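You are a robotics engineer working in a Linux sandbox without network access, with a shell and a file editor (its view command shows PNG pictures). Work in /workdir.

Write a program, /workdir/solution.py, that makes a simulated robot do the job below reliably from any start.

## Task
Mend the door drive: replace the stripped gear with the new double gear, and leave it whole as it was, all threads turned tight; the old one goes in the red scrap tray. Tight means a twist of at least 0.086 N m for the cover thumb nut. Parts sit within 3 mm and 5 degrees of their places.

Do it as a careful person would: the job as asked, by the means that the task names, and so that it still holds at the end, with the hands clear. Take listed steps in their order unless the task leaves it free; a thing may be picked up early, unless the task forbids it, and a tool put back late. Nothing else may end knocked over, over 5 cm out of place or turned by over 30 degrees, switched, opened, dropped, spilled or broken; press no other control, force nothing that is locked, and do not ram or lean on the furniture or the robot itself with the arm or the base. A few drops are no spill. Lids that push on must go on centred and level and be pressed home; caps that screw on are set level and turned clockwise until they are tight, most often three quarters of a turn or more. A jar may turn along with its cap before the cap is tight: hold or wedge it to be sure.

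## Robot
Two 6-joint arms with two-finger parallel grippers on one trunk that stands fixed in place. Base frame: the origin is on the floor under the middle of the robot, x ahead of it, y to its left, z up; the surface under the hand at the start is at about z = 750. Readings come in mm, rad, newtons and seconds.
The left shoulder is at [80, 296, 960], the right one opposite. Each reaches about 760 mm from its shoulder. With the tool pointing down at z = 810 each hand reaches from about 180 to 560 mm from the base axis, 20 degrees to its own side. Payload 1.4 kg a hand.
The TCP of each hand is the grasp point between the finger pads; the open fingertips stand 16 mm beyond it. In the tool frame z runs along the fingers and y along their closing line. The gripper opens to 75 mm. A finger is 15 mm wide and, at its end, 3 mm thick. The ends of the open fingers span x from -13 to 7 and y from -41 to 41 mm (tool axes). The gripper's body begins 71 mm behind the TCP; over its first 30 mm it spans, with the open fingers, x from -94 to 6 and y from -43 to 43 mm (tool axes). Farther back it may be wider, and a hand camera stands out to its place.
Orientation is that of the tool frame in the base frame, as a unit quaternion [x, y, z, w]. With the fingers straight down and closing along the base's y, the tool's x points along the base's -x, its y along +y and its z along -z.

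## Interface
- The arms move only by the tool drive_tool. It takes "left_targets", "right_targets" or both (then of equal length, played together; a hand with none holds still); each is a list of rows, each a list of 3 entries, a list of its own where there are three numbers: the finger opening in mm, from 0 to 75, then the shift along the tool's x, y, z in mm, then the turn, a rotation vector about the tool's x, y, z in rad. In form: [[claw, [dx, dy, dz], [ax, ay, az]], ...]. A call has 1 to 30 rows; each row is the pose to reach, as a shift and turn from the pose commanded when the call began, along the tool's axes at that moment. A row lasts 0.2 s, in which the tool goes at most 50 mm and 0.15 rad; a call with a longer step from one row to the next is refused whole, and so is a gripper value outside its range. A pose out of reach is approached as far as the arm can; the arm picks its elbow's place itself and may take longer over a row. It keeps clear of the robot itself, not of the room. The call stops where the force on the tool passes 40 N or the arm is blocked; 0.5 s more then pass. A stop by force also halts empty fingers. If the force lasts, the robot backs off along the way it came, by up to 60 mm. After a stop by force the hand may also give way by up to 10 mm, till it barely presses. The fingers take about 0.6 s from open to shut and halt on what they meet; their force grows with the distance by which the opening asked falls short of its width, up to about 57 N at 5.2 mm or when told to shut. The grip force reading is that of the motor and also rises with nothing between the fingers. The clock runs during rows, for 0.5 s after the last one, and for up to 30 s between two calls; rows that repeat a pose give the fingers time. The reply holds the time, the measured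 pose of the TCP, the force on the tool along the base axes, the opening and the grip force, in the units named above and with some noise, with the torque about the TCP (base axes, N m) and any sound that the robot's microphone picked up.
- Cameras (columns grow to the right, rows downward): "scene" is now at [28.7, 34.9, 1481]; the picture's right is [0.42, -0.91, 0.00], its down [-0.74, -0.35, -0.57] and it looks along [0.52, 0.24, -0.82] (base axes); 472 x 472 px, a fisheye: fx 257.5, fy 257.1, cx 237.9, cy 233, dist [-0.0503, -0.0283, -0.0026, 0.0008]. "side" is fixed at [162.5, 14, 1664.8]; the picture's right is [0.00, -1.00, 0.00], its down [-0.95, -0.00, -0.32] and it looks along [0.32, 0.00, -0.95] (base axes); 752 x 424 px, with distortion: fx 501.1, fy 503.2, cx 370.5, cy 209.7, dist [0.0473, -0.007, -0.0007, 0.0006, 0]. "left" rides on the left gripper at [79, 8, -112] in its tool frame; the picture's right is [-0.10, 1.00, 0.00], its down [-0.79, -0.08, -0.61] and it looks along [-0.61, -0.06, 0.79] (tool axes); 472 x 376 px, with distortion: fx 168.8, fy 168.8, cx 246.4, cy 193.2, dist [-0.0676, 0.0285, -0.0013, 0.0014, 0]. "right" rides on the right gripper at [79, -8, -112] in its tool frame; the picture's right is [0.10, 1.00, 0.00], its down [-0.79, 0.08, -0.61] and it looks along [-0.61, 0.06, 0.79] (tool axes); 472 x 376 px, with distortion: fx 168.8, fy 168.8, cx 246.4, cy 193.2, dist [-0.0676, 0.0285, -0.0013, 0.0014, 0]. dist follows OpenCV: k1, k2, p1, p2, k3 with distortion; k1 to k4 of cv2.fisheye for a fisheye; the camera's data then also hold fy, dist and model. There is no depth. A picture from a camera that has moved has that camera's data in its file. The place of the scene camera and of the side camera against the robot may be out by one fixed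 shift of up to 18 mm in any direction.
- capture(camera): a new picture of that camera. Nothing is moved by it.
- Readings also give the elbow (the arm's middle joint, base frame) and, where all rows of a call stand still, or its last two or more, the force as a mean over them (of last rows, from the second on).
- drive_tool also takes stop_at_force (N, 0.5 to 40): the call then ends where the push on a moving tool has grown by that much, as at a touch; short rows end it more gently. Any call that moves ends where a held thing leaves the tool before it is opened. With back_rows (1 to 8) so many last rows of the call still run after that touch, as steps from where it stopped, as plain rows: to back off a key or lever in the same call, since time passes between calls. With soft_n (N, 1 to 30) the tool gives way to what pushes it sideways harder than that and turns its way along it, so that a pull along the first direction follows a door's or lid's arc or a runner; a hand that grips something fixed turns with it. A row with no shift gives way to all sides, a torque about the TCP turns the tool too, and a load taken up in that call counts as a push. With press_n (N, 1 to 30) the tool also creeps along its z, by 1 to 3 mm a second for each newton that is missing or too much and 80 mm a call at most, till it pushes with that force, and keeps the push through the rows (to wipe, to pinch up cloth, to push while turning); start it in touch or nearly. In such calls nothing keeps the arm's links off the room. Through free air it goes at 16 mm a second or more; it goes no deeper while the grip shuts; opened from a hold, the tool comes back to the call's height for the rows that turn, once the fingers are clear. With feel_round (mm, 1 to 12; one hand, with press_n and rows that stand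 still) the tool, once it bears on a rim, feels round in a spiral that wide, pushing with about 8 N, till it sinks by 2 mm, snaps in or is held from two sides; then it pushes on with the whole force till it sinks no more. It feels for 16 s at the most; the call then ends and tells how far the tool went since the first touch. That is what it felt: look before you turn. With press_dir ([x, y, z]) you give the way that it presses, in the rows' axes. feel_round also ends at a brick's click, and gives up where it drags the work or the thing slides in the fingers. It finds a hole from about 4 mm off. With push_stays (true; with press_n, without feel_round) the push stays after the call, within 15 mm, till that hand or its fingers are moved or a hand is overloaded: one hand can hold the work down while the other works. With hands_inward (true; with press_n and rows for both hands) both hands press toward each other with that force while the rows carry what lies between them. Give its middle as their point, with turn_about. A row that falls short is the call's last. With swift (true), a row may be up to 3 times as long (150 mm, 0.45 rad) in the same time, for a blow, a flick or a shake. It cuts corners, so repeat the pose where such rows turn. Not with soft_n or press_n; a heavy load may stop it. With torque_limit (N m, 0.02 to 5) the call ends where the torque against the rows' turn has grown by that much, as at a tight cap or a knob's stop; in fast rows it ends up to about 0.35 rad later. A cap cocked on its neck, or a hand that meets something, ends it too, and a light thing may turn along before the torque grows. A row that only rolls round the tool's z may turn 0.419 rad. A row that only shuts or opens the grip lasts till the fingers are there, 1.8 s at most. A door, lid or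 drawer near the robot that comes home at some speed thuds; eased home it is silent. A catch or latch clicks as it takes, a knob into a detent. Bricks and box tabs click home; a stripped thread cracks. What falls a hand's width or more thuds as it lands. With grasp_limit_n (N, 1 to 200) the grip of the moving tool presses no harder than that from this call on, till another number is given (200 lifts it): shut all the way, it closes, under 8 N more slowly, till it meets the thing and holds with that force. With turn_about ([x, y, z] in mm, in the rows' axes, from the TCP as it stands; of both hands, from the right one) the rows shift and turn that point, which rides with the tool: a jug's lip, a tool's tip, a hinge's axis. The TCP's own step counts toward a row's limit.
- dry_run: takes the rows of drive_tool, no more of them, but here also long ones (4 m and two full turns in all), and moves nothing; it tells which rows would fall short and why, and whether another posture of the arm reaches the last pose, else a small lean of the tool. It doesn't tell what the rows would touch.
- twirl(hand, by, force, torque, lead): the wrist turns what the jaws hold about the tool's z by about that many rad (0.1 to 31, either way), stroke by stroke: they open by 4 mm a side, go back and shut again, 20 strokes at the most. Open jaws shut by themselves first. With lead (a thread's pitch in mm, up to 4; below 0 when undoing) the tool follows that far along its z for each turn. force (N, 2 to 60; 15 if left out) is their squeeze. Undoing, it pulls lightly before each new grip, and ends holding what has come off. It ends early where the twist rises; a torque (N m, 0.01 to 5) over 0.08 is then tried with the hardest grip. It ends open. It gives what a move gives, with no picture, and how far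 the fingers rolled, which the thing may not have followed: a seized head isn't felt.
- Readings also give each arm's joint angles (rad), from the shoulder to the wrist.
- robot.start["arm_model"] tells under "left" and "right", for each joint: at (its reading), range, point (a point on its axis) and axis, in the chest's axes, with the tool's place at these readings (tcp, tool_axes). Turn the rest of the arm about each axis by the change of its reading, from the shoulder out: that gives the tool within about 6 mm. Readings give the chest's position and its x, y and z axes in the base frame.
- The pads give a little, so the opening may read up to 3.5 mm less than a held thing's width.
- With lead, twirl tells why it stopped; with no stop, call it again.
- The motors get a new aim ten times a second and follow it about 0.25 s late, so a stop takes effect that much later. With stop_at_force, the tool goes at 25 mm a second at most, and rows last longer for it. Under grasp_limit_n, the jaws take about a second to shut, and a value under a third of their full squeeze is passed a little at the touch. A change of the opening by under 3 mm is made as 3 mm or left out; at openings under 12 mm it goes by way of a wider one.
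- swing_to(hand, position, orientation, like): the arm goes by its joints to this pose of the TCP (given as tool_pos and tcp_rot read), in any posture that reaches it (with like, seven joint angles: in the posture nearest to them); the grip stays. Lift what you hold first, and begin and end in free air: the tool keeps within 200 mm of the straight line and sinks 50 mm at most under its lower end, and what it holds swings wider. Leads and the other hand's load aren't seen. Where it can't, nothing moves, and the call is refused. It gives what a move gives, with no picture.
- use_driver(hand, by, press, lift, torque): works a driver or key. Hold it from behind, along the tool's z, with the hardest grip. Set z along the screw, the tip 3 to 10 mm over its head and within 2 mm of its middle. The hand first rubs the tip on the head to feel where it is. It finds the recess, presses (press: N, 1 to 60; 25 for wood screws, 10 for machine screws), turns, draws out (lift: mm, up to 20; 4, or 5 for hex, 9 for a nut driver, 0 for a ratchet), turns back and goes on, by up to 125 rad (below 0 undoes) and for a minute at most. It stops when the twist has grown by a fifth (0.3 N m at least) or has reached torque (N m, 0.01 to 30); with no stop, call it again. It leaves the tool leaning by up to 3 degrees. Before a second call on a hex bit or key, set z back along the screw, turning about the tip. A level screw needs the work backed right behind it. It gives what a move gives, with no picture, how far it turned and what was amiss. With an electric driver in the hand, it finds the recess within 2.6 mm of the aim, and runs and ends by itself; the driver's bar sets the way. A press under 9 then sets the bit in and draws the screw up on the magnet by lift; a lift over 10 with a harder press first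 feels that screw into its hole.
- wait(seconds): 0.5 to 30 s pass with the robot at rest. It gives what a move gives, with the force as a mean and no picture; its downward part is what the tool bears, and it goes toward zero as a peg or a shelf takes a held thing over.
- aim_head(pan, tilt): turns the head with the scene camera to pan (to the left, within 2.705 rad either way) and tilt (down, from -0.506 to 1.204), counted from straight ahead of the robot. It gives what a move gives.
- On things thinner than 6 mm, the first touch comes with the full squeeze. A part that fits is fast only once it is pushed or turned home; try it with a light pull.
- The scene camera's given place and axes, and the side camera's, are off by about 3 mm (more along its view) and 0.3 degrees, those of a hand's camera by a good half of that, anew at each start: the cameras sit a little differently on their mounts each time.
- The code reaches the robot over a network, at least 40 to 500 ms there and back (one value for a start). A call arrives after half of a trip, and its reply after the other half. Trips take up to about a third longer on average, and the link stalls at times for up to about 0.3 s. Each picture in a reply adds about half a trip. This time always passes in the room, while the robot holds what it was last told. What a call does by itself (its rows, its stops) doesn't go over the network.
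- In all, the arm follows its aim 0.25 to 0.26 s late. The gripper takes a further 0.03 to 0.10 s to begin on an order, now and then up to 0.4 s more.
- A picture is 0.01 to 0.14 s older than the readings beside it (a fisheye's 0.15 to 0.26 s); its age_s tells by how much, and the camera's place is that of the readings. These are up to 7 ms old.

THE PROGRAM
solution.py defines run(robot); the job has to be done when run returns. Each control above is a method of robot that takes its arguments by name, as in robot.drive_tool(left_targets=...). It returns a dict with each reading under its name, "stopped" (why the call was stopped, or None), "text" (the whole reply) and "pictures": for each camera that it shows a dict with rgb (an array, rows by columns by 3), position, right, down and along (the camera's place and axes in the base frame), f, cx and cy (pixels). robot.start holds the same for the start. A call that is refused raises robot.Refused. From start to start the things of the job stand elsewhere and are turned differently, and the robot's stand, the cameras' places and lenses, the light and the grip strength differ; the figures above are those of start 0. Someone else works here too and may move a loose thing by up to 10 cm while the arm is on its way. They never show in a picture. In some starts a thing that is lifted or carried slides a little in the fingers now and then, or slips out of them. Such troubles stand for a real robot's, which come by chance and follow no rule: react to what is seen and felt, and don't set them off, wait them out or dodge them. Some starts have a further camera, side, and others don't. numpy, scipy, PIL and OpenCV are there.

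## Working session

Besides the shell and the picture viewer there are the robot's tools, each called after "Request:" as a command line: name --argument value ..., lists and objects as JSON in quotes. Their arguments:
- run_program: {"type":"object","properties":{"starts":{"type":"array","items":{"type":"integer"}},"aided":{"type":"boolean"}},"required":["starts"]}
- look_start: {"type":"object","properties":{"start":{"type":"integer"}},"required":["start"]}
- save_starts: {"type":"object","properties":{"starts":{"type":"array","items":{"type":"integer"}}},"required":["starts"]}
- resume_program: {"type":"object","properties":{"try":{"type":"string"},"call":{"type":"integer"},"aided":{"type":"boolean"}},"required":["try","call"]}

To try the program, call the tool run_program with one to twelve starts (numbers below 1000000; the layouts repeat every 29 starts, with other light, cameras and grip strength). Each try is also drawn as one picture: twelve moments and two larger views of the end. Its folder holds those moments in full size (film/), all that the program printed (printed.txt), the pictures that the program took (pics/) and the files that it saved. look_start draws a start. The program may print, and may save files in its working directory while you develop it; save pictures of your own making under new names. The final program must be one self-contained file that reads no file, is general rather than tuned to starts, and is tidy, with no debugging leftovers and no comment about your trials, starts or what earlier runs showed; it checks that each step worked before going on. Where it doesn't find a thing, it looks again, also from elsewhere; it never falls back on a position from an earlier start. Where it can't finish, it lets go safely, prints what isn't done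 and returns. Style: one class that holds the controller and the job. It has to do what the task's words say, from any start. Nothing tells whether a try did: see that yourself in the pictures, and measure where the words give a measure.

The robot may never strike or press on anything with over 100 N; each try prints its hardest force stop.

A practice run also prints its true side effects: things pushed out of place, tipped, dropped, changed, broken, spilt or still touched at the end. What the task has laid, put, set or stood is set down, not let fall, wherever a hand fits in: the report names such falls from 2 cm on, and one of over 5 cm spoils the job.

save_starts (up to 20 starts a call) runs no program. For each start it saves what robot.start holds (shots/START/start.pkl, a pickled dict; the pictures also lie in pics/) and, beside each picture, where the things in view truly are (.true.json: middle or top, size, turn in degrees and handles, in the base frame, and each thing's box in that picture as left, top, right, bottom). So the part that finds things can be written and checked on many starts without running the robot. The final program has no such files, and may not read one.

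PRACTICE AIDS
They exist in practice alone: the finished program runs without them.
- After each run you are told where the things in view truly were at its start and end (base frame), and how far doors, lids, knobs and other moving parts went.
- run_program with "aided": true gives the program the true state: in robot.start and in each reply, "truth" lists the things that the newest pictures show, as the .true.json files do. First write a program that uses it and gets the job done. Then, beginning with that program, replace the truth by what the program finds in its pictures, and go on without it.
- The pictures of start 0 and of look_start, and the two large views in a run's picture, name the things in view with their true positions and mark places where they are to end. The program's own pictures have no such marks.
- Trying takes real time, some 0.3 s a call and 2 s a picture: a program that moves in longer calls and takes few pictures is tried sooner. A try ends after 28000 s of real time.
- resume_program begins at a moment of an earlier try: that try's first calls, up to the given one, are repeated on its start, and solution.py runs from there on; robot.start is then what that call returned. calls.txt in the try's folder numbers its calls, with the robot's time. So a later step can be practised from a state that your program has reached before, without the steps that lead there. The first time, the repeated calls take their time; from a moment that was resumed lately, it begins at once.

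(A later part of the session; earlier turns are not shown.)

```bash
cd /workdir; sed -n 420,800p dev/job.py
```

```text
    points, green, _ = plan(view, "green", np.arange(-100, 1100, step), np.arange(-700, 700, step), 0)
    light = sample(view.log[..., 0] + view.log[..., 1], project(view, points))
    if (green > 0.8).sum() < 500:
        return best
    green = green * ((light - np.median(light[green > 0.8]) + 1.3) / 0.6).clip(0, 1)
    grid = np.stack(np.meshgrid(*[np.arange(-360, 361, step)] * 2), -1)
    for yaw in np.radians(np.arange(-180, 0, 1.5)):
        outside = (np.abs(grid @ spin(yaw)[:2, :2]) - [300, 128]).max(-1)
        kernel = np.select([outside < 0, outside < 40], [1.0, -1.0], 0)
        score = cv2.filter2D(green, -1, kernel, borderType=cv2.BORDER_CONSTANT) / kernel.clip(0).sum()
        if score.max() > best[0]:
            best = score.max(), points[np.unravel_index(score.argmax(), score.shape)], spin(yaw)
    return best


def landmarks(view, things):
    """The outlines of the board and of the drive, each with the colour inside it."""
    for name, step in (("board", 8), ("drive", 3.5)):
        others = [thing for thing in things if thing.name not in (name, "board")]
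        thing = next(thing for thing in things if thing.name == name)
        yield thing, outline(view, thing, others, step)


def aim_roughly(view, things):
    """Turn the view until the landmarks lie about on their outlines."""
    sides = []
    for thing, edges in landmarks(view, things):
        outward = np.cross(edges[:, 1], UP)
        outward *= np.linalg.norm(edges[:, :1] - view.p, axis=-1) / (np.linalg.norm(outward, axis=1)[:, None] + 1e-9)
        pairs = np.stack([edges[:, 0] - 0.03 * outward, edges[:, 0] + 0.03 * outward], 1)
        sides.append((pairs, cv2.GaussianBlur(getattr(view, thing.colour)[0], (0, 0), 2)))
    start, best = view.R, (-1, view.R)
    steps = np.arange(-0.18, 0.19, 0.03)
    for vector in lattice(steps, steps, steps[2:-2:2]):
        view.R, score = start @ turn(vector), 0
        for pairs, inside in sides:
            u = project(view, pairs)
            i = u[in_sight(view, u).all(1)].round().astype(int)
            score += (inside[i[:, 0, 1], i[:, 0, 0]] - inside[i[:, 1, 1], i[:, 1, 0]]).sum()
        if score > best[0]:
            best = score, view.R
    view.R = best[1]


def fit_view(view, things, doubt, drive_play):
    """Fit the view's pose, and the drive's on the board, to the landmarks; gives the share of them that agree."""
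    drive = next(thing for thing in things if thing.name == "drive")
    p, R, centre, axes, x = view.p, view.R, drive.p, drive.R, np.zeros(9)
    stiffness = np.r_[np.repeat([0.04, 2500], 3) / doubt ** 2, np.array([0.5, 0.5, 5e3]) / drive_play ** 2]
    for reach, scale in ((12, 4), (7, 2), (4, 1), (2, 0.4), (2, 0.3)):
        marks = list(landmarks(view, things))
        found = [find_edges(view, edges, thing.colour, reach) for thing, edges in marks]
        if sum(len(points) for points, _, _ in found) < 25:
            return 0, 0
        (fixed, _, _), (points, _, _) = found
        e, n = (np.concatenate([part[i] for part in found]) for i in (1, 2))
        local, bias = (points - drive.p) @ drive.R, np.r_[np.full(len(fixed), 0.2), np.full(len(points), -0.2)]

        def residual(x):
            view.p, view.R = p + x[:3], turn(x[3:6]) @ R
            drive.p, drive.R = centre + [x[6], x[7], 0], spin(x[8]) @ axes
            return ((project(view, np.vstack([fixed, local @ drive.R.T + drive.p])) - e) * n).sum(1) + bias

        x, r = fit(residual, x, [1e-2] * 3 + [1e-4] * 3 + [1e-2, 1e-2, 1e-4], stiffness, scale)
    good = np.abs(r) < 0.7
    sought = [len(edges) for _, edges in marks]
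    return good.sum() / sum(sought), good[len(fixed):].sum() / sought[1] if sought[1] > 15 else 1


# ---------------------------------------------------------------- the robot and its job

class Mender:
    def __init__(self, robot):
        self.robot = robot
        self.origin, self.frame = BOARD_TOP * UP, np.eye(3)
        self.things = {name: make_thing(name) for name in THINGS}
        self.board, self.drive, self.tray = (self.things[name] for name in ("board", "drive", "tray"))
        self.cover, self.nut, self.output_gear, self.old_gear, self.new_gear = (
            self.things[name] for name in ("cover", "nut", "output gear", "old gear", "new gear"))
        self.left, self.right = self.make_arm("left", 1), self.make_arm("right", -1)
        self.take_readings(robot.start)
        for arm in (self.left, self.right):
            arm.aim = arm.q

    def make_arm(self, hand, side):
        start = self.robot.start
        model, camera = start["arm_model"][hand], make_view(start["pictures"][hand])
        chest, origin = np.array(start["chest axes"]).T, start["chest position"] - self.origin
        axes = np.array(model["axis"])[JOINTS] @ chest.T
        tool = Rotation.from_quat(start[hand + "_tcp_rot"]).as_matrix()
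        zero, limits = np.array(model["at"])[JOINTS], np.array(model["range"])[JOINTS].T + [[0.04], [-0.04]]
        limits[0, 2] = 0.35
        arm = SimpleNamespace(
            name=hand, zero=zero, limits=limits, points=np.array(model["point"])[JOINTS] @ chest.T + origin,
            axes=axes / np.linalg.norm(axes, axis=1, keepdims=True), tcp=chest @ model["tcp"] + origin,
            tool=Rotation.from_matrix(chest @ np.array(model["tool_axes"]).T).as_matrix(),
            eye=tool.T @ (camera.p - start[hand + "_tool_pos"]), eye_axes=tool.T @ camera.R,
            postures=np.zeros((0, 6)), offsets=np.zeros((0, 6)), bend_weights=np.zeros((0, 6)),
            bend_mean=np.zeros(6), bend_rest=np.zeros(6), bend_at=zero,
            grasp=np.array([-2, 0, 10.0]), claw=75.0, held=None)
        arm.park = posture(arm, np.array([230, 370 * side, 215.0]), hand_axes(0, LEANS[0]))[0]
        return arm

    def move_frame(self, p, R):
        """From here on, poses are in the frame that lies at (p, R) in the present one."""
        self.origin, self.frame = self.origin + self.frame @ p, self.frame @ R
        for arm in (self.left, self.right):
            arm.points, arm.tcp, arm.axes, arm.tool = (arm.points - p) @ R, (arm.tcp - p) @ R, arm.axes @ R, R.T @ arm.tool

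    # ------------------------------------------------------------ where things are

    def known(self, *but):
        return [thing for thing in self.things.values() if thing.p is not None and not any(thing is b for b in but)]

    def seat(self, thing):
        return self.drive.p + self.drive.R @ thing.seat

    def carry_along(self):
        """Keep what is on the drive with the drive, and what is held with the hand."""
        for thing in self.things.values():
            if thing.mounted:
                thing.p, thing.R = self.seat(thing) + thing.rise * UP, self.drive.R
        for arm in (self.left, self.right):
            if arm.held:
                p, R = self.pose(arm)
                arm.held.p, arm.held.R = p + R @ arm.hold[0], R @ arm.hold[1]

    def room(self, p, R, opening, load=None, but=()):
        """How far a hand at (p, R), with the points of its load, stays from the things and from the leaflet."""
        points = hand_points(opening) if load is None else np.vstack([hand_points(opening), load])
        points = points @ R.T + p
        behind = 0.8 * (140 + 0.7 * points[:, 2] - points[:, 1]).min()
        return min([behind] + [gap(points, thing) for thing in self.known(*but)])

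    # ------------------------------------------------------------ moving

    def take_readings(self, reply):
        for arm in (self.left, self.right):
            p = (reply[arm.name + "_tool_pos"] - self.origin) @ self.frame
            R = self.frame.T @ Rotation.from_quat(reply[arm.name + "_tcp_rot"]).as_matrix()
            arm.q = inverse(arm, p, R, np.array(reply[arm.name + "_joint angles"])[JOINTS])[0]
            arm.opening = reply[arm.name + "_opening"]
        self.carry_along()

    def pose(self, arm):
        return true_pose(arm, arm.q)

    def send(self, arm, aims, **options):
        """Play joint aims as rows; gives why that was stopped, or None."""
        rows, last = [], arm.aim
        for aim in aims:
            (a, A, _), (b, B, _) = forward(arm, last), forward(arm, aim)
            count = int(max(np.linalg.norm(b - a) / 42, np.linalg.norm(turn_of(B @ A.T)) / 0.146)) + 1
            rows, last = rows + list(np.linspace(last, aim, count + 1)[1:]), aim
        for first in range(0, len(rows), 30):
            p0, R0, _ = forward(arm, arm.aim)
            targets = [[float(arm.claw), (R0.T @ (p - p0)).tolist(), turn_of(R0.T @ R).tolist()]
                       for p, R, _ in (forward(arm, row) for row in rows[first:first + 30])]
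            reply = self.robot.drive_tool(**{arm.name + "_targets": targets}, **options)
            self.take_readings(reply)
            arm.aim = arm.q if reply["stopped"] else rows[first:first + 30][-1]
            if arm.held and arm.opening < 0.5 * arm.held.width:
                thing, arm.held, arm.held.p = arm.held, None, None
                raise Dropped(f"the {thing.name} slipped out of the fingers")
            if reply["stopped"]:
                return reply["stopped"]
        return None

    def follow(self, arm, postures, **options):
        """Take the joints through the postures, each aimed ahead by as much as its friction holds it back."""
        q, lead, aims = arm.q, arm.aim - arm.q, []
        for goal in postures:
            lead = np.clip(lead + (goal - q) * JOINT_FRICTION / 0.001, -JOINT_FRICTION, JOINT_FRICTION)
            q = goal
            aims.append(goal + lead)
        return self.send(arm, aims + aims[-1:], **options)

    def path(self, arm, q, poses):
        postures = []
        for p, R in poses:
            q = solve(arm, p, R, q)[0]
            postures.append(q)
        return postures

    def line(self, arm, q, p, R, step):
        """Postures from q along a straight way to (p, R), slowing towards its end."""
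        a, A = true_pose(arm, q)
        swing = turn_of(R @ A.T)
        count = int(1.4 * max(np.linalg.norm(p - a) / step, np.linalg.norm(swing) / 0.1)) + 1
        shares = np.sin(np.linspace(0, np.pi / 2, count + 1)[1:])
        return self.path(arm, q, [(a + s * (p - a), turn(s * swing) @ A) for s in shares])

    def move(self, arm, p, R, step=7.0):
        return self.follow(arm, self.line(arm, arm.q, p, R, step))

    def rise(self, arm, by):
        p, R = self.pose(arm)
        return self.move(arm, p + by * UP, R, 8.0)

    def travel(self, arm, p, R):
        """Go to a pose by the lowest way that keeps clear of everything."""
        start, axes = self.pose(arm)
        load = None
        if arm.held:
            corners = np.concatenate(arm.held.shape)
            load = lattice(*(np.linspace(a, b, int((b - a) / 20) + 2) for a, b in zip(corners.min(0), corners.max(0))))
            load = load @ arm.hold[1].T + arm.hold[0]
        goal = posture(arm, p, R)[0]
        for height in np.arange(min(start[2], p[2]), 230, 8):
            up = self.line(arm, arm.q, np.r_[start[:2], height], axes, 15) if height > start[2] + 2 else []
            a = up[-1] if up else arm.q
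            b = solve(arm, np.r_[p[:2], max(height, p[2])], R, goal)[0]
            count = int(max(np.linalg.norm(p - start) / 25, np.abs(b - a).max() / 0.1)) + 2
            across = [a + (b - a) * s for s in (1 - np.cos(np.linspace(0, np.pi, count + 1))) / 2]
            if all(self.room(*true_pose(arm, q), max(arm.claw, arm.opening), load, [arm.held]) > 14 for q in across):
                break
        down = self.line(arm, b, p, R, 15) if height > p[2] + 2 else []
        stopped = self.follow(arm, up + across[1:] + down)
        if stopped:
            raise Trouble(f"the {arm.name} arm was stopped on its way: {stopped}")

    def park(self, arm):
        self.travel(arm, *true_pose(arm, arm.park))

    def squeeze(self, arm, force):
        arm.claw = 0
        self.send(arm, [arm.aim] * 3, grasp_limit_n=force)

    def let_go(self, arm, claw):
        arm.held, arm.claw = None, claw
        for _ in range(3):
            self.send(arm, [arm.aim] * 2)
            if arm.opening > claw - 5:
                break

    # ------------------------------------------------------------ looking

    def snap(self, arm):
        """A hand picture, placed where the readings put it, with the gripper masked out."""
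        view = make_view(self.robot.capture(camera=arm.name)["pictures"][arm.name])
        p, R = self.pose(arm)
        view.p, view.R = p + R @ arm.eye, R @ arm.eye_axes
        finger = np.array([[-14, -2, 19], [9, -2, 19], [-14, 6, 19], [9, 6, 19], [9, -2, -20], [9, 18, -20],
                           [9, -3, -68], [9, 33, -68], [-70, -3, -68]]) + [0, arm.opening / 2, 0]
        for side in (-1, 1):
            mask_out(view, p + (finger * [1, side, 1]) @ R.T)
        view.free[int(project(view, p + R @ [6, 0, -60])[1]):] = 0
        return view

    def place_view(self, arm, view):
        """Fit a hand picture to the landmarks, from where the readings put it or else from a wide search."""
        start = view.p, view.R, self.drive.p, self.drive.R
        moved = np.linalg.norm((arm.q - arm.bend_at) * [400, 400, 300, 150, 150, 60])
        tries = [(1 + moved / 30, 0.4, 0.62), (25, 3, 0.45)] if len(arm.postures) else [(25, 8, 0.45)]
        for doubt, play, enough in tries:
            if doubt == 25:
                aim_roughly(view, self.known())
            view.share, view.drive_share = fit_view(view, self.known(), doubt, play)
            if view.share > enough and view.drive_share > 0.3:
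                return True
            view.p, view.R, self.drive.p, self.drive.R = start
        return False

    def look(self, arm, in_touch=False):
        """A hand picture that corrects what is known of the hand's pose and the drive's; None if it can't."""
        for _ in range(2):
            view = self.snap(arm)
            if self.place_view(arm, view):
                tool = view.R @ arm.eye_axes.T
                true_q = inverse(arm, view.p - tool @ arm.eye, tool, arm.q + bend(arm, arm.q))[0]
                learn_bend(arm, true_q - arm.q, not in_touch)
                self.carry_along()
                return view
        return None

    def spot(self, view, thing, anywhere=True):
        """Find a loose thing in a picture, first where it is thought to be."""
        others = self.known(thing, self.board)
        before = thing.p, thing.R
        base = 0 if thing.p is None else thing.p[2]

        def guesses():
            if before[0] is not None:
                yield before
            if anywhere:
                yield from round_guesses(view, thing, others) if thing.radius else box_guesses(view, thing, base)

        for thing.p, thing.R in guesses():
            if fit_thing(view, thing, others if thing.radius else []) > 0.55:
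                return True
        thing.p, thing.R = before
        return False

    def head_view(self):
        view = make_view(self.robot.capture(camera="scene")["pictures"]["scene"])
        view.p, view.R = (view.p - self.origin) @ self.frame, self.frame.T @ view.R
        return view

    def find_work(self):
        """With both arms out of the way, find the board, and on it the drive, the tray and the new gear."""
        for arm in (self.right, self.left):
            self.follow(arm, self.line(arm, arm.q, *true_pose(arm, arm.park), 40))
        for pan, tilt in ((0.1, 1.0), (0.5, 0.9), (-0.4, 0.9)):
            self.robot.aim_head(pan=pan, tilt=tilt)
            view = self.head_view()
            share, p, R = find_board(view)
            if share < 0.4:
                continue
            self.move_frame(p, R)
            view.p, view.R = (view.p - p) @ R, R.T @ view.R
            self.board.p = np.zeros(3)
            for self.cover.p, self.cover.R in box_guesses(view, self.cover, self.cover.seat[2]):
                if fit_thing(view, self.cover, []) > 0.55:
                    self.drive.p, self.drive.R = self.cover.p * [1, 1, 0], self.cover.R
                    for thing in (self.things["works"], self.old_gear, self.output_gear, self.cover, self.nut):
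                        thing.mounted = True
                    self.carry_along()
                    self.spot(view, self.tray)
                    self.spot(view, self.new_gear)
                    return
            self.move_frame(-self.frame.T @ (self.origin - BOARD_TOP * UP), self.frame.T)
        raise Trouble("the door drive was not found")

    def overlook(self, arm, place, height=135):
        """Take a hand picture from well above a place; None if that is out of reach or shows no landmarks."""
        point = np.r_[place[:2], height]
        ahead = radial(arm, point)
        for lean in LEANS:
            R = hand_axes(np.clip(0, ahead - 1.2, ahead + 1.2) if lean < LEANS[2] else ahead, lean)
            if reaches(arm, point - R @ arm.grasp, R):
                self.travel(arm, point - R @ arm.grasp, R)
                return self.look(arm)
        return None

    def search(self, arm, thing):
        """Look for a loose thing with the head camera and then from above all parts of the board."""
        self.park(arm)
        places = [(x, y) for x in (-120, -220, 0, 120) for y in (30, -60)]
        if self.spot(self.head_view(), thing):
            places.insert(0, thing.p)
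        for place in places:
            view = self.overlook(arm, place)
            if view and self.spot(view, thing):
                return
        thing.p = None
        raise Trouble(f"the {thing.name} was not found")

    def take_stock(self):
        """See with the head camera whether a loose thing has been moved."""
        view = self.head_view()
        for thing in (self.tray, self.new_gear):
            if not thing.mounted and thing is not self.left.held:
                before = thing.p, thing.R
                if self.spot(view, thing) and before[0] is not None and np.linalg.norm(thing.p - before[0]) < 15:
                    thing.p, thing.R = before

    # ------------------------------------------------------------ taking and setting down

    def grip_pose(self, arm, thing, R, above=0.0):
        return thing.p + (thing.grip + above) * UP - R @ arm.grasp, R

    def carry_pose(self, arm, p, yaw):
        """The tool's pose that has the held thing upright at p."""
        R = spin(yaw) @ arm.hold[1].T
        return p - R @ arm.hold[0], R

    def choose_grip(self, arm, thing, least_lean=0.0):
        """Tool axes for a grip that is in reach and has room, as upright as may be; None if there is none."""
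        ahead = radial(arm, thing.p)
        headings = [yaw_of(thing.R)]
        if thing.radius and not thing.mounted:
            wish = np.clip(yaw_of(self.drive.R), ahead - 1.4, ahead + 1.4) if arm is self.left else ahead
            headings = [wish] + sorted(ahead + np.arange(-1.2, 1.3, 0.3), key=lambda heading: abs(heading - wish))
        but = [thing] + ([other for other in self.known() if other.mounted] + [self.drive]) * thing.mounted
        for lean in LEANS[LEANS >= least_lean]:
            for heading in headings:
                p, R = self.grip_pose(arm, thing, hand_axes(heading, lean))
                if (self.room(p, R, thing.claw, but=but + [self.board]) > 5
                        and reaches(arm, p, R) and reaches(arm, p + 30 * UP, R)):
                    return R
        return None
```

```bash
cd /workdir; sed -n 800,1152p dev/job.py
```

```text
        return None

    def close_in(self, arm, thing, R):
        """Bring the open fingers round a thing in stages, with a look at each; False if it isn't there."""
        top = STUD_TOP if thing.mounted else 0
        first = max(top, np.concatenate(placed(thing))[:, 2].max()) + 22 - thing.p[2] - thing.grip
        arm.claw = thing.claw
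        self.travel(arm, *self.grip_pose(arm, thing, R, first))
        for above in (11, 0, 0, 0):
            before, view = thing.p, self.look(arm)
            if above and not (view and (thing.mounted or self.spot(view, thing))):
                thing.p = thing.p if thing.mounted else None
                return False
            if np.linalg.norm(thing.p - before) > 20:
                return False
            if view and not above and not thing.mounted and not self.spot(view, thing, anywhere=False):
                self.rise(arm, first)
                return False
            if not thing.radius:
                R = spin(wrap(yaw_of(thing.R) - heading_of(R), np.pi)) @ R
            p = self.grip_pose(arm, thing, R, above)[0]
            if not above and np.linalg.norm(p - self.pose(arm)[0]) < 2.5:
                break
            self.move(arm, p, R, 6.0)
        return True

    def grasp(self, arm, thing):
        """Shut the fingers on a thing and measure how they hold it; False if they don't."""
        self.squeeze(arm, thing.squeeze)
        if abs(arm.opening - thing.width) > 2.5:
            self.let_go(arm, thing.claw)
            return False
        view = self.look(arm, in_touch=True)
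        p, R = self.pose(arm)
        if not thing.mounted:
            thing.p = thing.p - R[:, 1] * [1, 1, 0] * (R[:, 1] @ (thing.p + thing.grip * UP - p - R @ arm.grasp))
            thing.R = spin(heading_of(R))
            if view:
                self.spot(view, thing, anywhere=False)
        axes = spin(heading_of(R)) if thing.radius or thing.mounted else thing.R
        axes = turn(np.cross(UP, -R[2, 1] * R[:, 1])) @ axes
        arm.held, arm.hold, thing.mounted = thing, (R.T @ (thing.p - p), R.T @ axes), False
        return True

    def pick(self, arm, thing, least_lean=0.0):
        for _ in range(5):
            if thing.p is None:
                self.search(arm, thing)
            R = self.choose_grip(arm, thing, least_lean)
            if R is None:
                raise Trouble(f"the {arm.name} hand can't get at the {thing.name}")
            if self.close_in(arm, thing, R):
                if self.grasp(arm, thing):
                    return
                self.rise(arm, 35)
        raise Trouble(f"the {thing.name} could not be gripped")

    def free_place(self, arm, wish, for_arm=None):
        """A clear place on the board near `wish`, and a turn, for the held thing; another arm may have to get it."""
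        thing = arm.held
        self.take_stock()
        half = np.concatenate(thing.shape).max(0)
        footprint = lattice(np.linspace(-half[0], half[0], 7), np.linspace(-half[1], half[1], 4), [0])
        places = lattice(np.arange(half[0] - 280, 281 - half[0], 10), np.arange(half[1] - 106, 111 - half[1], 10), [0])
        for place in sorted(places, key=lambda place: np.linalg.norm(place[:2] - wish)):
            if min(gap(place + footprint, other) for other in self.known(thing, self.board)) < 32:
                continue
            ahead = radial(arm, place)
            yaw = np.clip(0, ahead - 1.4, ahead + 1.4) if thing.radius else 0
            p, R = self.carry_pose(arm, place, yaw)
            if self.room(p, R, thing.claw, but=[thing, self.board]) < 18 or not reaches(arm, p + 25 * UP, R):
                continue
            thing.p = place
            fits = reaches(arm, p, R) and (for_arm is None or self.choose_grip(for_arm, thing) is not None)
            self.carry_along()
            if fits:
                return place, yaw
        raise Trouble(f"there is no clear place for the {thing.name}")

    def set_down(self, arm, place, yaw, claw=None):
        """Lower the held thing until it stands, let go of it and rise."""
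        thing = arm.held
        for above in (9, -3, -6, -10):
            if above > 0:
                self.look(arm)
            self.move(arm, *self.carry_pose(arm, place + above * UP, yaw), 5.0)
            self.look(arm, in_touch=above < 0)
            if thing.p[2] < place[2] + 1.2:
                break
        thing.p, thing.R = np.r_[thing.p[:2], place[2]], spin(yaw_of(thing.R))
        self.let_go(arm, claw or thing.claw)
        self.rise(arm, 32)

    def lay_aside(self, arm, wish, for_arm=None):
        thing = arm.held
        place, yaw = self.free_place(arm, self.drive.p[:2] + wish, for_arm)
        self.travel(arm, *self.carry_pose(arm, place + 22 * UP, yaw))
        self.set_down(arm, place, yaw)
        view = self.look(arm)
        if not (view and self.spot(view, thing)):
            self.search(arm, thing)

    # ------------------------------------------------------------ the drive's parts

    def draw_off(self, arm):
        """Lift the held part straight up off its shaft."""
        thing = arm.held
        for _ in range(3):
            clear = np.r_[self.seat(thing)[:2], max(thing.perch, STUD_TOP * (not thing.radius)) + 12]
            self.move(arm, *self.carry_pose(arm, clear, yaw_of(thing.R)), 5.0)
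            self.look(arm)
            if thing.p[2] > clear[2] - 8:
                return
        raise Trouble(f"the {thing.name} does not come off")

    def thread_on(self, arm, yaw):
        """Get the held part's bore over its shaft: set it on the tip, see where it landed, hop and try again."""
        thing = arm.held
        for above, go in ((22, self.travel), (8, self.move)):
            go(arm, *self.carry_pose(arm, np.r_[self.seat(thing)[:2], thing.perch + above], yaw))
            self.look(arm)
        offsets = lattice(*[np.arange(-4, 4.01, 0.1)] * 2, [0]).reshape(81, 81, 3)[..., :2]
        away = np.linalg.norm(offsets, axis=-1)
        chance = np.exp(-0.5 * (away / 0.7) ** 2) + 0.1 * np.exp(-0.5 * (away / 1.7) ** 2)
        shaft = self.seat(thing)[:2]
        on_tip = solve(arm, *self.carry_pose(arm, np.r_[shaft, thing.perch], yaw), arm.q)[0]
        per_mm = np.linalg.inv(forward(arm, on_tip + bend(arm, on_tip))[2])[:, :3]
        down = -per_mm[:, 2]
        lead = JOINT_FRICTION * np.r_[1, np.sign(down[1:4]), 0, 0]
        trim = -1.2 * spin(radial(arm, thing.p))[:2, 0]
        for attempt in range(14):
            best = offsets[np.unravel_index(cv2.GaussianBlur(chance, (0, 0), 5).argmax(), chance.shape)]
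            q = on_tip + per_mm[:, :2] @ (self.seat(thing)[:2] - shaft + best + trim)
            up, land = q - lead - 7 * down - [0.008, 0, 0, 0, 0, 0], q + lead + 5 * down
            half = np.r_[land[0], (up[1:] + land[1:]) / 2]
            self.send(arm, [half, up, up, half, land])
            self.look(arm, in_touch=True)
            if 0.8 < thing.perch - thing.p[2] < 2.5:
                self.send(arm, [land + 3 * down] * 2)
                self.look(arm, in_touch=True)
            miss = thing.p - np.r_[self.seat(thing)[:2], thing.perch]
            if miss[2] < -2.5:
                arm.hold = arm.hold[0] - self.pose(arm)[1].T @ (miss * [1, 1, 0]), arm.hold[1]
                self.carry_along()
                return True
            chance *= 1 - 0.85 * np.exp(-(np.linalg.norm(offsets - miss[:2], axis=-1) / 0.7) ** 4)
            trim += (best - miss[:2]) * max(0.45, 1 / (1 + 0.5 * attempt))
        return False

    def work_home(self, arm, yaw, twists):
        """Lower the held part along its shaft and twist it to and fro until it drops onto its seat."""
        thing = arm.held
        if thing.p[2] > thing.seat[2] + 14:
            self.move(arm, *self.carry_pose(arm, self.seat(thing) + 11 * UP, yaw), 5.0)
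            self.look(arm, in_touch=True)
        self.move(arm, *self.carry_pose(arm, self.seat(thing) - 4 * UP, yaw), 3.0)
        last = 0
        for twist in twists + [None]:
            self.look(arm, in_touch=True)
            if thing.p[2] < thing.seat[2] + 1.5:
                return True
            if twist is not None:
                yaws = yaw + np.linspace(last, twist, int(abs(twist - last) / 0.02) + 2)[1:]
                self.follow(arm, self.path(arm, arm.q, [self.carry_pose(arm, self.seat(thing) - 4 * UP, y) for y in yaws]))
                last = twist
        return False

    def take_off(self, thing, wish, for_arm=None):
        self.pick(self.left, thing)
        self.draw_off(self.left)
        self.lay_aside(self.left, wish, for_arm)

    def put_on(self, thing, wish):
        """Fetch a part, thread it onto its shaft and work it home; the nut is left held on the thread's start."""
        arm = self.left
        twists = [0.06, 0.12, 0, -0.06, -0.12, 0.2, -0.2, 0.3, -0.3] if thing.radius else [0.02, -0.02, 0.04, -0.04, 0]
        for _ in range(5):
            try:
                self.pick(arm, thing)
                yaw = yaw_of(self.drive.R)
                if self.pose(arm)[1][2, 2] < -np.cos(LEANS[1] + 0.05) and self.thread_on(arm, yaw):
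                    if thing is self.nut:
                        return
                    if self.work_home(arm, yaw, twists):
                        thing.mounted = True
                        self.let_go(arm, thing.claw)
                        self.rise(arm, STUD_TOP + 22 - thing.p[2] - thing.grip)
                        return
                    self.draw_off(arm)
                self.lay_aside(arm, wish)
            except Dropped as trouble:
                print(trouble)
        raise Trouble(f"the {thing.name} could not be fitted")

    def stroke_range(self, arm):
        """The lean and the two headings between which the hand can go round the nut."""
        ahead = radial(arm, self.nut.p)
        for lean in LEANS:
            ends = []
            for way in (-1, 1):
                heading = ahead
                while abs(heading - ahead) < 1.85 and reaches(
                        arm, *self.grip_pose(arm, self.nut, hand_axes(heading + 0.1 * way, lean), 6)):
                    heading += 0.1 * way
                ends.append(heading)
            if ends[1] - ends[0] > 1.5:
                return lean, *ends
        raise Trouble("the hand can't go round the nut")

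    def swing_back(self, arm, lean, start, end, stops=1):
        """With open fingers, go round the nut from one heading to another."""
        for a, b in zip(np.linspace(start, end, stops + 1), np.linspace(start, end, stops + 1)[1:]):
            headings = np.linspace(a, b, int(abs(b - a) / 0.14) + 2)[1:]
            self.follow(arm, self.path(arm, arm.q, [self.grip_pose(arm, self.nut, hand_axes(h, lean)) for h in headings]))
            self.look(arm)

    def grip_nut(self, arm, lean, heading):
        for _ in range(3):
            for _ in range(2):
                p, R = self.grip_pose(arm, self.nut, hand_axes(heading, lean))
                if np.linalg.norm(p - self.pose(arm)[0]) > 2:
                    self.move(arm, p, R)
                    self.look(arm)
            if self.grasp(arm, self.nut):
                arm.grasp[1] += 0.5 * (arm.hold[0] + self.nut.grip * arm.hold[1][:, 2] - arm.grasp)[1]
                return
            self.look(arm)
        raise Trouble("the nut could not be gripped")

    def turn_nut(self, arm, start, end, push=0.0, step=0.14, **options):
        """Turn the held nut from one heading to another, following its thread; gives why it was stopped."""
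        nut, headings = self.nut, np.linspace(start, end, int(abs(end - start) / step) + 2)[1:]
        heights = nut.rise - push + THREAD_PITCH * (headings - start) / (2 * np.pi)
        poses = [self.carry_pose(arm, self.seat(nut) + z * UP, h) for z, h in zip(heights, headings)]
        stopped = self.follow(arm, self.path(arm, arm.q, poses), **options)
        turned = end - start + wrap(heading_of(self.pose(arm)[1]) - end) if not stopped else (
            (end - start) / 2 + wrap(heading_of(self.pose(arm)[1]) - (start + end) / 2))
        nut.rise = max(0.0, nut.rise + THREAD_PITCH * turned / (2 * np.pi))
        return stopped

    def leave_nut(self, arm):
        self.nut.mounted = True
        self.let_go(arm, self.nut.claw)

    def unscrew_nut(self):
        arm, nut = self.left, self.nut
        if not (self.overlook(arm, self.drive.p - [60, 0, 0]) or self.overlook(arm, self.drive.p - [110, 40, 0])):
            raise Trouble("the hand camera doesn't find the drive")
        lean, first, last = self.stroke_range(arm)
        heading = np.clip(0, first, last)
        if not any(self.close_in(arm, nut, hand_axes(heading, lean)) for _ in range(2)):
            raise Trouble("the hand camera doesn't find the nut")
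        self.swing_back(arm, lean, heading, last, 2)
        for _ in range(int(12 * 2 * np.pi / (last - first))):
            self.swing_back(arm, lean, last, first)
            self.grip_nut(arm, lean, first)
            self.turn_nut(arm, first, last)
            height = nut.p[2]
            self.rise(arm, 6)
            if nut.p[2] > height + 3:
                self.rise(arm, 8)
                if nut.p[2] > height + 9:
                    self.draw_off(arm)
                    return self.lay_aside(arm, NUT_PLACE)
            self.leave_nut(arm)
        raise Trouble("the nut doesn't come off")

    def screw_nut_on(self):
        arm, nut = self.left, self.nut
        self.put_on(nut, NUT_PLACE)
        nut.rise = 4.5
        lean, last, first = self.stroke_range(arm)
        heading = yaw_of(nut.R)
        for _ in range(int(12 * 2 * np.pi / (first - last))):
            if self.turn_nut(arm, heading, last, push=3, torque_limit=TWIST):
                break
            self.leave_nut(arm)
            self.swing_back(arm, lean, last, first)
            self.grip_nut(arm, lean, first)
            heading = first
        else:
            raise Trouble("the nut doesn't get tight")
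        self.leave_nut(arm)
        self.rise(arm, 35)

    def scrap_old_gear(self):
        arm, gear, tray = self.right, self.old_gear, self.tray
        self.park(self.left)
        if not self.spot(self.head_view(), tray) and tray.p is None:
            self.search(arm, tray)
        for _ in range(4):
            try:
                if gear.p is None:
                    self.search(arm, gear)
                self.overlook(arm, gear.p, 110)
                place = tray.p + 4 * UP
                lean = next((lean for lean in LEANS if reaches(
                    arm, place + (gear.grip + 40) * UP, hand_axes(radial(arm, place), lean))), LEANS[-1])
                self.pick(arm, gear, lean)
                for _ in range(3):
                    self.travel(arm, *self.carry_pose(arm, place + 36 * UP, radial(arm, place)))
                    view, before = self.look(arm), tray.p
                    if not (view and self.spot(view, tray)):
                        self.spot(self.head_view(), tray)
                    place = tray.p + 4 * UP
                    if np.linalg.norm(tray.p - before) < 12:
                        break
                self.set_down(arm, place, radial(arm, place), 26)
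                return self.park(arm)
            except Dropped as trouble:
                print(trouble)
        raise Trouble("the old gear could not be put in the tray")

    # ------------------------------------------------------------ the job

    def steps(self):
        return [
            ("find the drive", self.find_work),
            ("take off the nut", self.unscrew_nut),
            ("take off the cover", lambda: self.take_off(self.cover, COVER_PLACE)),
            ("take out the output gear", lambda: self.take_off(self.output_gear, GEAR_PLACE)),
            ("take out the stripped gear", lambda: self.take_off(self.old_gear, HAND_OVER_PLACE, self.right)),
            ("fit the new gear", lambda: self.put_on(self.new_gear, GEAR_PLACE)),
            ("fit the output gear", lambda: self.put_on(self.output_gear, GEAR_PLACE)),
            ("fit the cover", lambda: self.put_on(self.cover, COVER_PLACE)),
            ("screw the nut tight", self.screw_nut_on),
            ("put the stripped gear in the tray", self.scrap_old_gear),
        ]

    def give_up(self):
        """Set down what is held and take the hands clear."""
        for arm in (self.left, self.right):
            for action in (lambda: arm.held and self.lay_aside(arm, GEAR_PLACE), lambda: self.park(arm)):
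                try:
                    action()
                except (Trouble, self.robot.Refused) as trouble:
                    print(trouble)

    def run(self):
        steps = self.steps()
        for number, (name, step) in enumerate(steps):
            try:
                step()
            except (Trouble, self.robot.Refused) as trouble:
                print(f"Stopped: {trouble}.")
                self.give_up()
                print("Not done: " + "; ".join(name for name, _ in steps[number:]) + ".")
                return
            print(f"Done: {name}.")


def run(robot):
    Mender(robot).run()
```

```bash
cd /workdir; cat dev/rec.py; cat dev/off.py; cat dev/t_scene.py; cat mont.py; cat solution.py; ls runs; ls runs/012_start0 runs/012_start0/views
```

```text
"""dev wrapper: logs calls, truth and views"""
import sys,os,pickle,time,traceback,numpy as np
np.set_printoptions(precision=1,suppress=True,linewidth=220)
from job import *
import job
NAMES={'nut':('cover thumb nut',6.5),'cover':('drive cover',17),'output gear':('output gear',9),'old gear':('stripped gear',12.5),'new gear':('double gear',12.5),'drive':('door drive',38),'tray':('scrap tray',9)}
LOG=[None]
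def log(*a):
    if LOG[0] is None: LOG[0]=open('log.txt','a')
    print(*a,file=LOG[0],flush=True)
class Rec:
    def __init__(s,robot,n=0): s._r=robot;s.start=robot.start;s.Refused=robot.Refused;s.n=n;s.truth={};s.fresh=set();s.t=0;s.last=robot.start;s.see(robot.start)
    def see(s,r):
        if r.get('pictures'): s.fresh=set()
        for t in r.get('truth',[]) or []: s.truth[t['name']]=t;s.fresh.add(t['name'])
        s.t=r.get('time_s',s.t)
    def __getattr__(s,k):
        f=getattr(s._r,k)
        def g(**a):
            try: r=f(**a)
            except s.Refused as e: log('REFUSED',k,e);raise
            s.n+=1;s.see(r)
            if 'left_opening' in r: s.last=r
            if r.get('stopped'): log('   STOP',s.n,r['stopped'])
            for l in r['text'].split('\n'):
                if l.strip() and not l.startswith(('time_s','left_','right_','chest','head','taken','left joints','right joints')): log('   TEXT',s.n,l[:300])
            return r
        return g
class Dev(Mender):
    moves=[];depth=0
    def T(c,name):
        k,h=NAMES[name];t=c.robot.truth
        if k not in t or 'drive board' not in t: return np.full(3,np.nan),np.nan,np.nan
        b=t['drive board'];B=spin(np.radians(b['yaw']))
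        return (np.array(t[k]['centre'])-b['centre'])@B-[0,0,h+4],wrap(t[k]['yaw']-b['yaw'],360),t[k]['tilt']
    def rel(c,name):
        t=c.things[name];p,y,tl=c.T(name)
        if t.p is None: return f'{name} unknown, true {p}'
        return f"{name} est {t.p} {np.degrees(yaw_of(t.R)):.1f} true {p} {y:.0f} tilt {tl}{'' if NAMES[name][0] in c.robot.fresh else ' (old)'}"
    def keep(c,v,tag,arm=None):
        d={k:getattr(v,k) for k in('p','R','f','c','dist','fisheye','free')};d['rgb']=v.rgb.astype(np.uint8);d['prior']=getattr(v,'prior',None)
        d['truth']={n:c.T(n) for n in NAMES};d['things']={k:(None if t.p is None else t.p.copy(),t.R.copy(),t.mounted) for k,t in c.things.items()}
        if arm: d.update(arm=arm.name,opening=arm.opening,held=arm.held and arm.held.name,eye=(arm.eye,arm.eye_axes),q=arm.q,bend=bend(arm,arm.q),hold=getattr(arm,'hold',None))
        os.makedirs('views',exist_ok=True);pickle.dump(d,open(f'views/{c.robot.n:04d}_{tag}.pkl','wb'))
    def snap(c,arm):
        v=c.v=super().snap(arm);v.prior=(v.p,v.R);return v
    def head_view(c):
        v=super().head_view();c.keep(v,'head');return v
    def look(c,arm,in_touch=False):
        a=c.pose(arm)[0];v=super().look(arm,in_touch);b,R=c.pose(arm);who=sys._getframe(1).f_code.co_name
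        c.keep(c.v,who,arm);name=arm.held.name if arm.held else getattr(c,'target',None)
        log(c.robot.n,'%.0fs'%c.robot.t,who,'G',b+R@arm.grasp,'h %.2f'%heading_of(R),'surp',b-a,'sh %.2f %.2f'%(c.v.share,c.v.drive_share),'' if v else 'LOST','op',arm.opening,'|',c.rel(name) if name else '','| D',c.drive.p[:2],'%.1f'%np.degrees(yaw_of(c.drive.R)),c.T('drive')[0][:2],c.T('drive')[1])
        return v
    def spot(c,view,thing,anywhere=True):
        r=super().spot(view,thing,anywhere);log('    spot',r,c.rel(thing.name));return r
    def send(c,arm,aims,**o):
        q0,a0=arm.q,arm.aim
        try: return super().send(arm,aims,**o)
        finally:
            r=c.robot.last;c.moves.append((c.robot.n,arm.name,sys._getframe(1).f_code.co_name,sys._getframe(2).f_code.co_name,q0,a0,np.array(aims),arm.q,r[arm.name+'_contact_force'],r[arm.name+'_ft_torque'],r[arm.name+'_finger_force'],arm.opening))
    def pick(c,arm,thing,*a): c.target=thing.name;return super().pick(arm,thing,*a)
    def save(c,name):
        pickle.dump({k:v for k,v in c.__dict__.items() if k not in('robot','v')}|{'truth':c.robot.truth},open(f'state_{name}.pkl','wb'));pickle.dump(c.moves,open('moves.pkl','wb'));log('SAVED',name,'at call',c.robot.n)
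    def steps(c):
        def w(i,n,f):
            def g():
                log('=====',n)
                try: f()
                except Exception: log(traceback.format_exc());raise
                finally: c.save(str(i))
                log('   ',' | '.join(f'{k} {c.T(k)[0]} {c.T(k)[1]:.0f} {c.T(k)[2]}' for k in NAMES))
            return g
        return [(n,w(i,n,f)) for i,(n,f) in enumerate(super().steps())][getattr(c,'first',0):getattr(c,'upto',99)]
def restore(cls,robot,fn,n):
    c=cls.__new__(cls);d=pickle.load(open(fn,'rb'));robot=Rec(robot,n);robot.truth=d.pop('truth')|robot.truth;c.__dict__.update(d);c.robot=robot;c.take_readings(robot.start);return c
def start_no(): return int(os.getcwd().split('start')[-1])
"""offline helpers for saved views"""
import sys,glob,pickle;sys.path.insert(0,'/workdir/dev');sys.path.insert(0,'/workdir')
from job import *
from mont import mont
np.set_printoptions(precision=2,suppress=True,linewidth=220)
def vf(run,n): return glob.glob(f'/workdir/runs/{run}/views/{n:04d}_*')[0]
def load(fn):
    d=pickle.load(open(fn,'rb'))
    v=make_view(dict(rgb=d['rgb'],position=d['p'],right=d['R'][:,0],down=d['R'][:,1],along=d['R'][:,2],f=d['f'][0],fy=d['f'][1],cx=d['c'][0],cy=d['c'][1],dist=d['dist'],model='fisheye' if d['fisheye'] else 'radial'))
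    v.free=d['free'];v.d=d;v.T={}
    for n,(p,R,m) in d['things'].items():
        t=make_thing(n);t.p,t.R,t.mounted=p,R,m;v.T[n]=t
    v.known=[t for t in v.T.values() if t.p is not None]
    return v
def big(v,sc,gamma=1): return cv2.resize((255*(v.rgb/255)**gamma).astype(np.uint8),None,fx=sc,fy=sc,interpolation=cv2.INTER_CUBIC)
def dots(im,e,sc,col,r=20):
    for p in e: cv2.circle(im,tuple(np.round(((p+.5)*sc-.5)*16).astype(int).tolist()),r,col,-1,cv2.LINE_AA,4)
def label(im,t): im=np.ascontiguousarray(im);cv2.putText(im,t,(4,16),0,.5,(255,255,0),1,cv2.LINE_AA);return im
def overlay(v,sc=2,gamma=.8,extra=()):
    im=big(v,sc,gamma)
    marks=list(landmarks(v,v.known))+[(v.T[n],outline(v,v.T[n],[],1.5)) for n in extra]
    for t,edges in marks:
        if not len(edges): continue
        dots(im,project(v,edges[:,0]),sc,(255,0,0),14)
        pts,e,n=find_edges(v,edges,t.colour,3)
        if len(pts):
            r=((project(v,pts)-e)*n).sum(1)+(.2 if t.name=='board' else -.2)
            dots(im,e[np.abs(r)<.7],sc,(0,0,255),14);dots(im,e[np.abs(r)>=.7],sc,(255,255,0),14)
    return im
import sys,json,glob,pickle,time;sys.path.insert(0,'/workdir/dev');sys.path.insert(0,'/workdir')
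from job import *
from mont import st,mont
np.set_printoptions(precision=1,suppress=True,linewidth=200)
def truth(s):
    T={}
    for f in glob.glob(f'/workdir/shots/{s}/pics/*.true.json'):
        for t in json.load(open(f))['things']: T[t['name']]=t
    return T
if __name__=='__main__':
  for s in range(32):
    S=st(s);T=truth(s);v=make_view(S['pictures']['scene']);v.p=v.p-[0,0,758];t0=time.time()
    sc,p,R=find_board(v);b=make_thing('board');b.p,b.R=p,R
    sh=fit_thing(v,b,[],True)
    tb=T['drive board'];o=f"{s} {sc:.2f} {p-tb['centre']+[0,0,754]} {np.degrees(yaw_of(R))-tb['yaw']:.0f} | {sh:.2f} {b.p-tb['centre']+[0,0,754]} {np.degrees(yaw_of(b.R))-tb['yaw']:.1f}"
    v.p,v.R=(v.p-b.p)@b.R,b.R.T@v.R
    D=lambda n:(np.array(T[n]['centre'])-tb['centre'])@spin(np.radians(tb['yaw'])) if n in T else np.full(3,np.nan)
    known=[]
    for n,k,base in(('cover','drive cover',33),('tray','scrap tray',0),('new gear','double gear',0)):
        t=make_thing(n);res=None
        for t.p,t.R in (round_guesses(v,t,known) if t.radius else box_guesses(v,t,base)):
            sh=fit_thing(v,t,known if t.radius else [])
            if sh>.5: res=sh;break
        if res: 
            o+=f" | {n} {sh:.2f} {(t.p-D(k))[:2]} {np.degrees(yaw_of(t.R)):.0f}";known.append(t)
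            if n=='cover': d=make_thing('drive');d.p=t.p*[1,1,0];d.R=t.R;known.append(d)
        else: o+=f' | {n} NO'
    print(o,'%.1fs'%(time.time()-t0))
import sys,pickle,numpy as np,cv2
def mont(ims,cols,fn,scale=1):
    h=max(i.shape[0] for i in ims);w=max(i.shape[1] for i in ims)
    rows=(len(ims)+cols-1)//cols
    M=np.zeros((rows*h,cols*w,3),np.uint8)
    for k,i in enumerate(ims):
        if i.ndim==2: i=np.dstack([i]*3)
        M[k//cols*h:k//cols*h+i.shape[0],k%cols*w:k%cols*w+i.shape[1]]=i
    if scale!=1: M=cv2.resize(M,None,fx=scale,fy=scale,interpolation=cv2.INTER_CUBIC if scale>1 else cv2.INTER_AREA)
    cv2.imwrite(fn,M[:,:,::-1])
def st(s): return pickle.load(open(f'shots/{s}/start.pkl','rb'))
import sys;sys.path.insert(0,'/workdir/dev')
from rec import *
def run(robot):
    c=Dev(Rec(robot));arm,nut=c.left,c.nut;c.target='nut'
    c.find_work();log('found',c.rel('drive'),c.rel('tray'),c.rel('new gear'))
    c.overlook(arm,c.drive.p-[60,0,0])
    lean,first,last=c.stroke_range(arm);log('range',lean,first,last,radial(arm,nut.p))
    h=np.clip(0,first,last);c.close_in(arm,nut,hand_axes(h,lean))
    def show(t):
        r=c.robot.last;R=c.frame@c.pose(arm)[1]
        log('   >>',t,'h %.3f'%heading_of(c.pose(arm)[1]),'lag',(arm.aim-arm.q)*1e3,'F',r['left_contact_force'],'T',r['left_ft_torque'],'Tz %.3f'%(R[:,2]@r['left_ft_torque']),'grip',r['left_finger_force'],arm.opening)
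    c.grip_nut(arm,lean,h);show('gripped')
    for d in (.03,.06,.1,.2,.5,1.5):
        c.turn_nut(arm,heading_of(c.pose(arm)[1]),h+d,step=.14 if d>.2 else .03);show('undo %.2f'%d)
    c.look(arm,True);s=start_no()
    if s%4==0: c.turn_nut(arm,h+1.5,h-.6,torque_limit=.15);show('fast')
    elif s%4==1: c.turn_nut(arm,h+1.5,h+.4,torque_limit=.15);show('fast');c.turn_nut(arm,h+.4,h-.6,step=.03,torque_limit=.15);show('slow')
    else:
        if s%4==3: c.leave_nut(arm);nut.squeeze=12;c.grasp(arm,nut)
        for d in (.6,.3,.2,.1,.05,0,-.05,-.1,-.15,-.2,-.3):
            c.turn_nut(arm,heading_of(c.pose(arm)[1]),h+d,step=.14 if d>.2 else .03);show('do %.2f'%d)
            if d<=0: c.look(arm,True)
    c.look(arm,True);c.send(arm,[arm.aim]*2);show('after');c.leave_nut(arm);show('open');c.look(arm)
    c.rise(arm,35);show('up');c.rise(arm,-10);show('down');c.look(arm);c.park(arm);c.save('end')
003_start3
004_start0
004_start3
005_start3
006_start3
007_start3
008_start3
009_start3
010_start3
011_start0
011_start3
011_start5
011_start8
012_start0
012_start22
012_start3
012_start5
runs/012_start0:
calls.txt
film
film.png
log.txt
moves.pkl
pics
printed.txt
solution.py
state_end.pkl
views

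runs/012_start0/views:
0004_head.pkl
0006_overlook.pkl
0008_close_in.pkl
0010_close_in.pkl
0012_close_in.pkl
0014_grip_nut.pkl
0016_grasp.pkl
0023_run.pkl
0025_run.pkl
0028_run.pkl
0031_run.pkl
```

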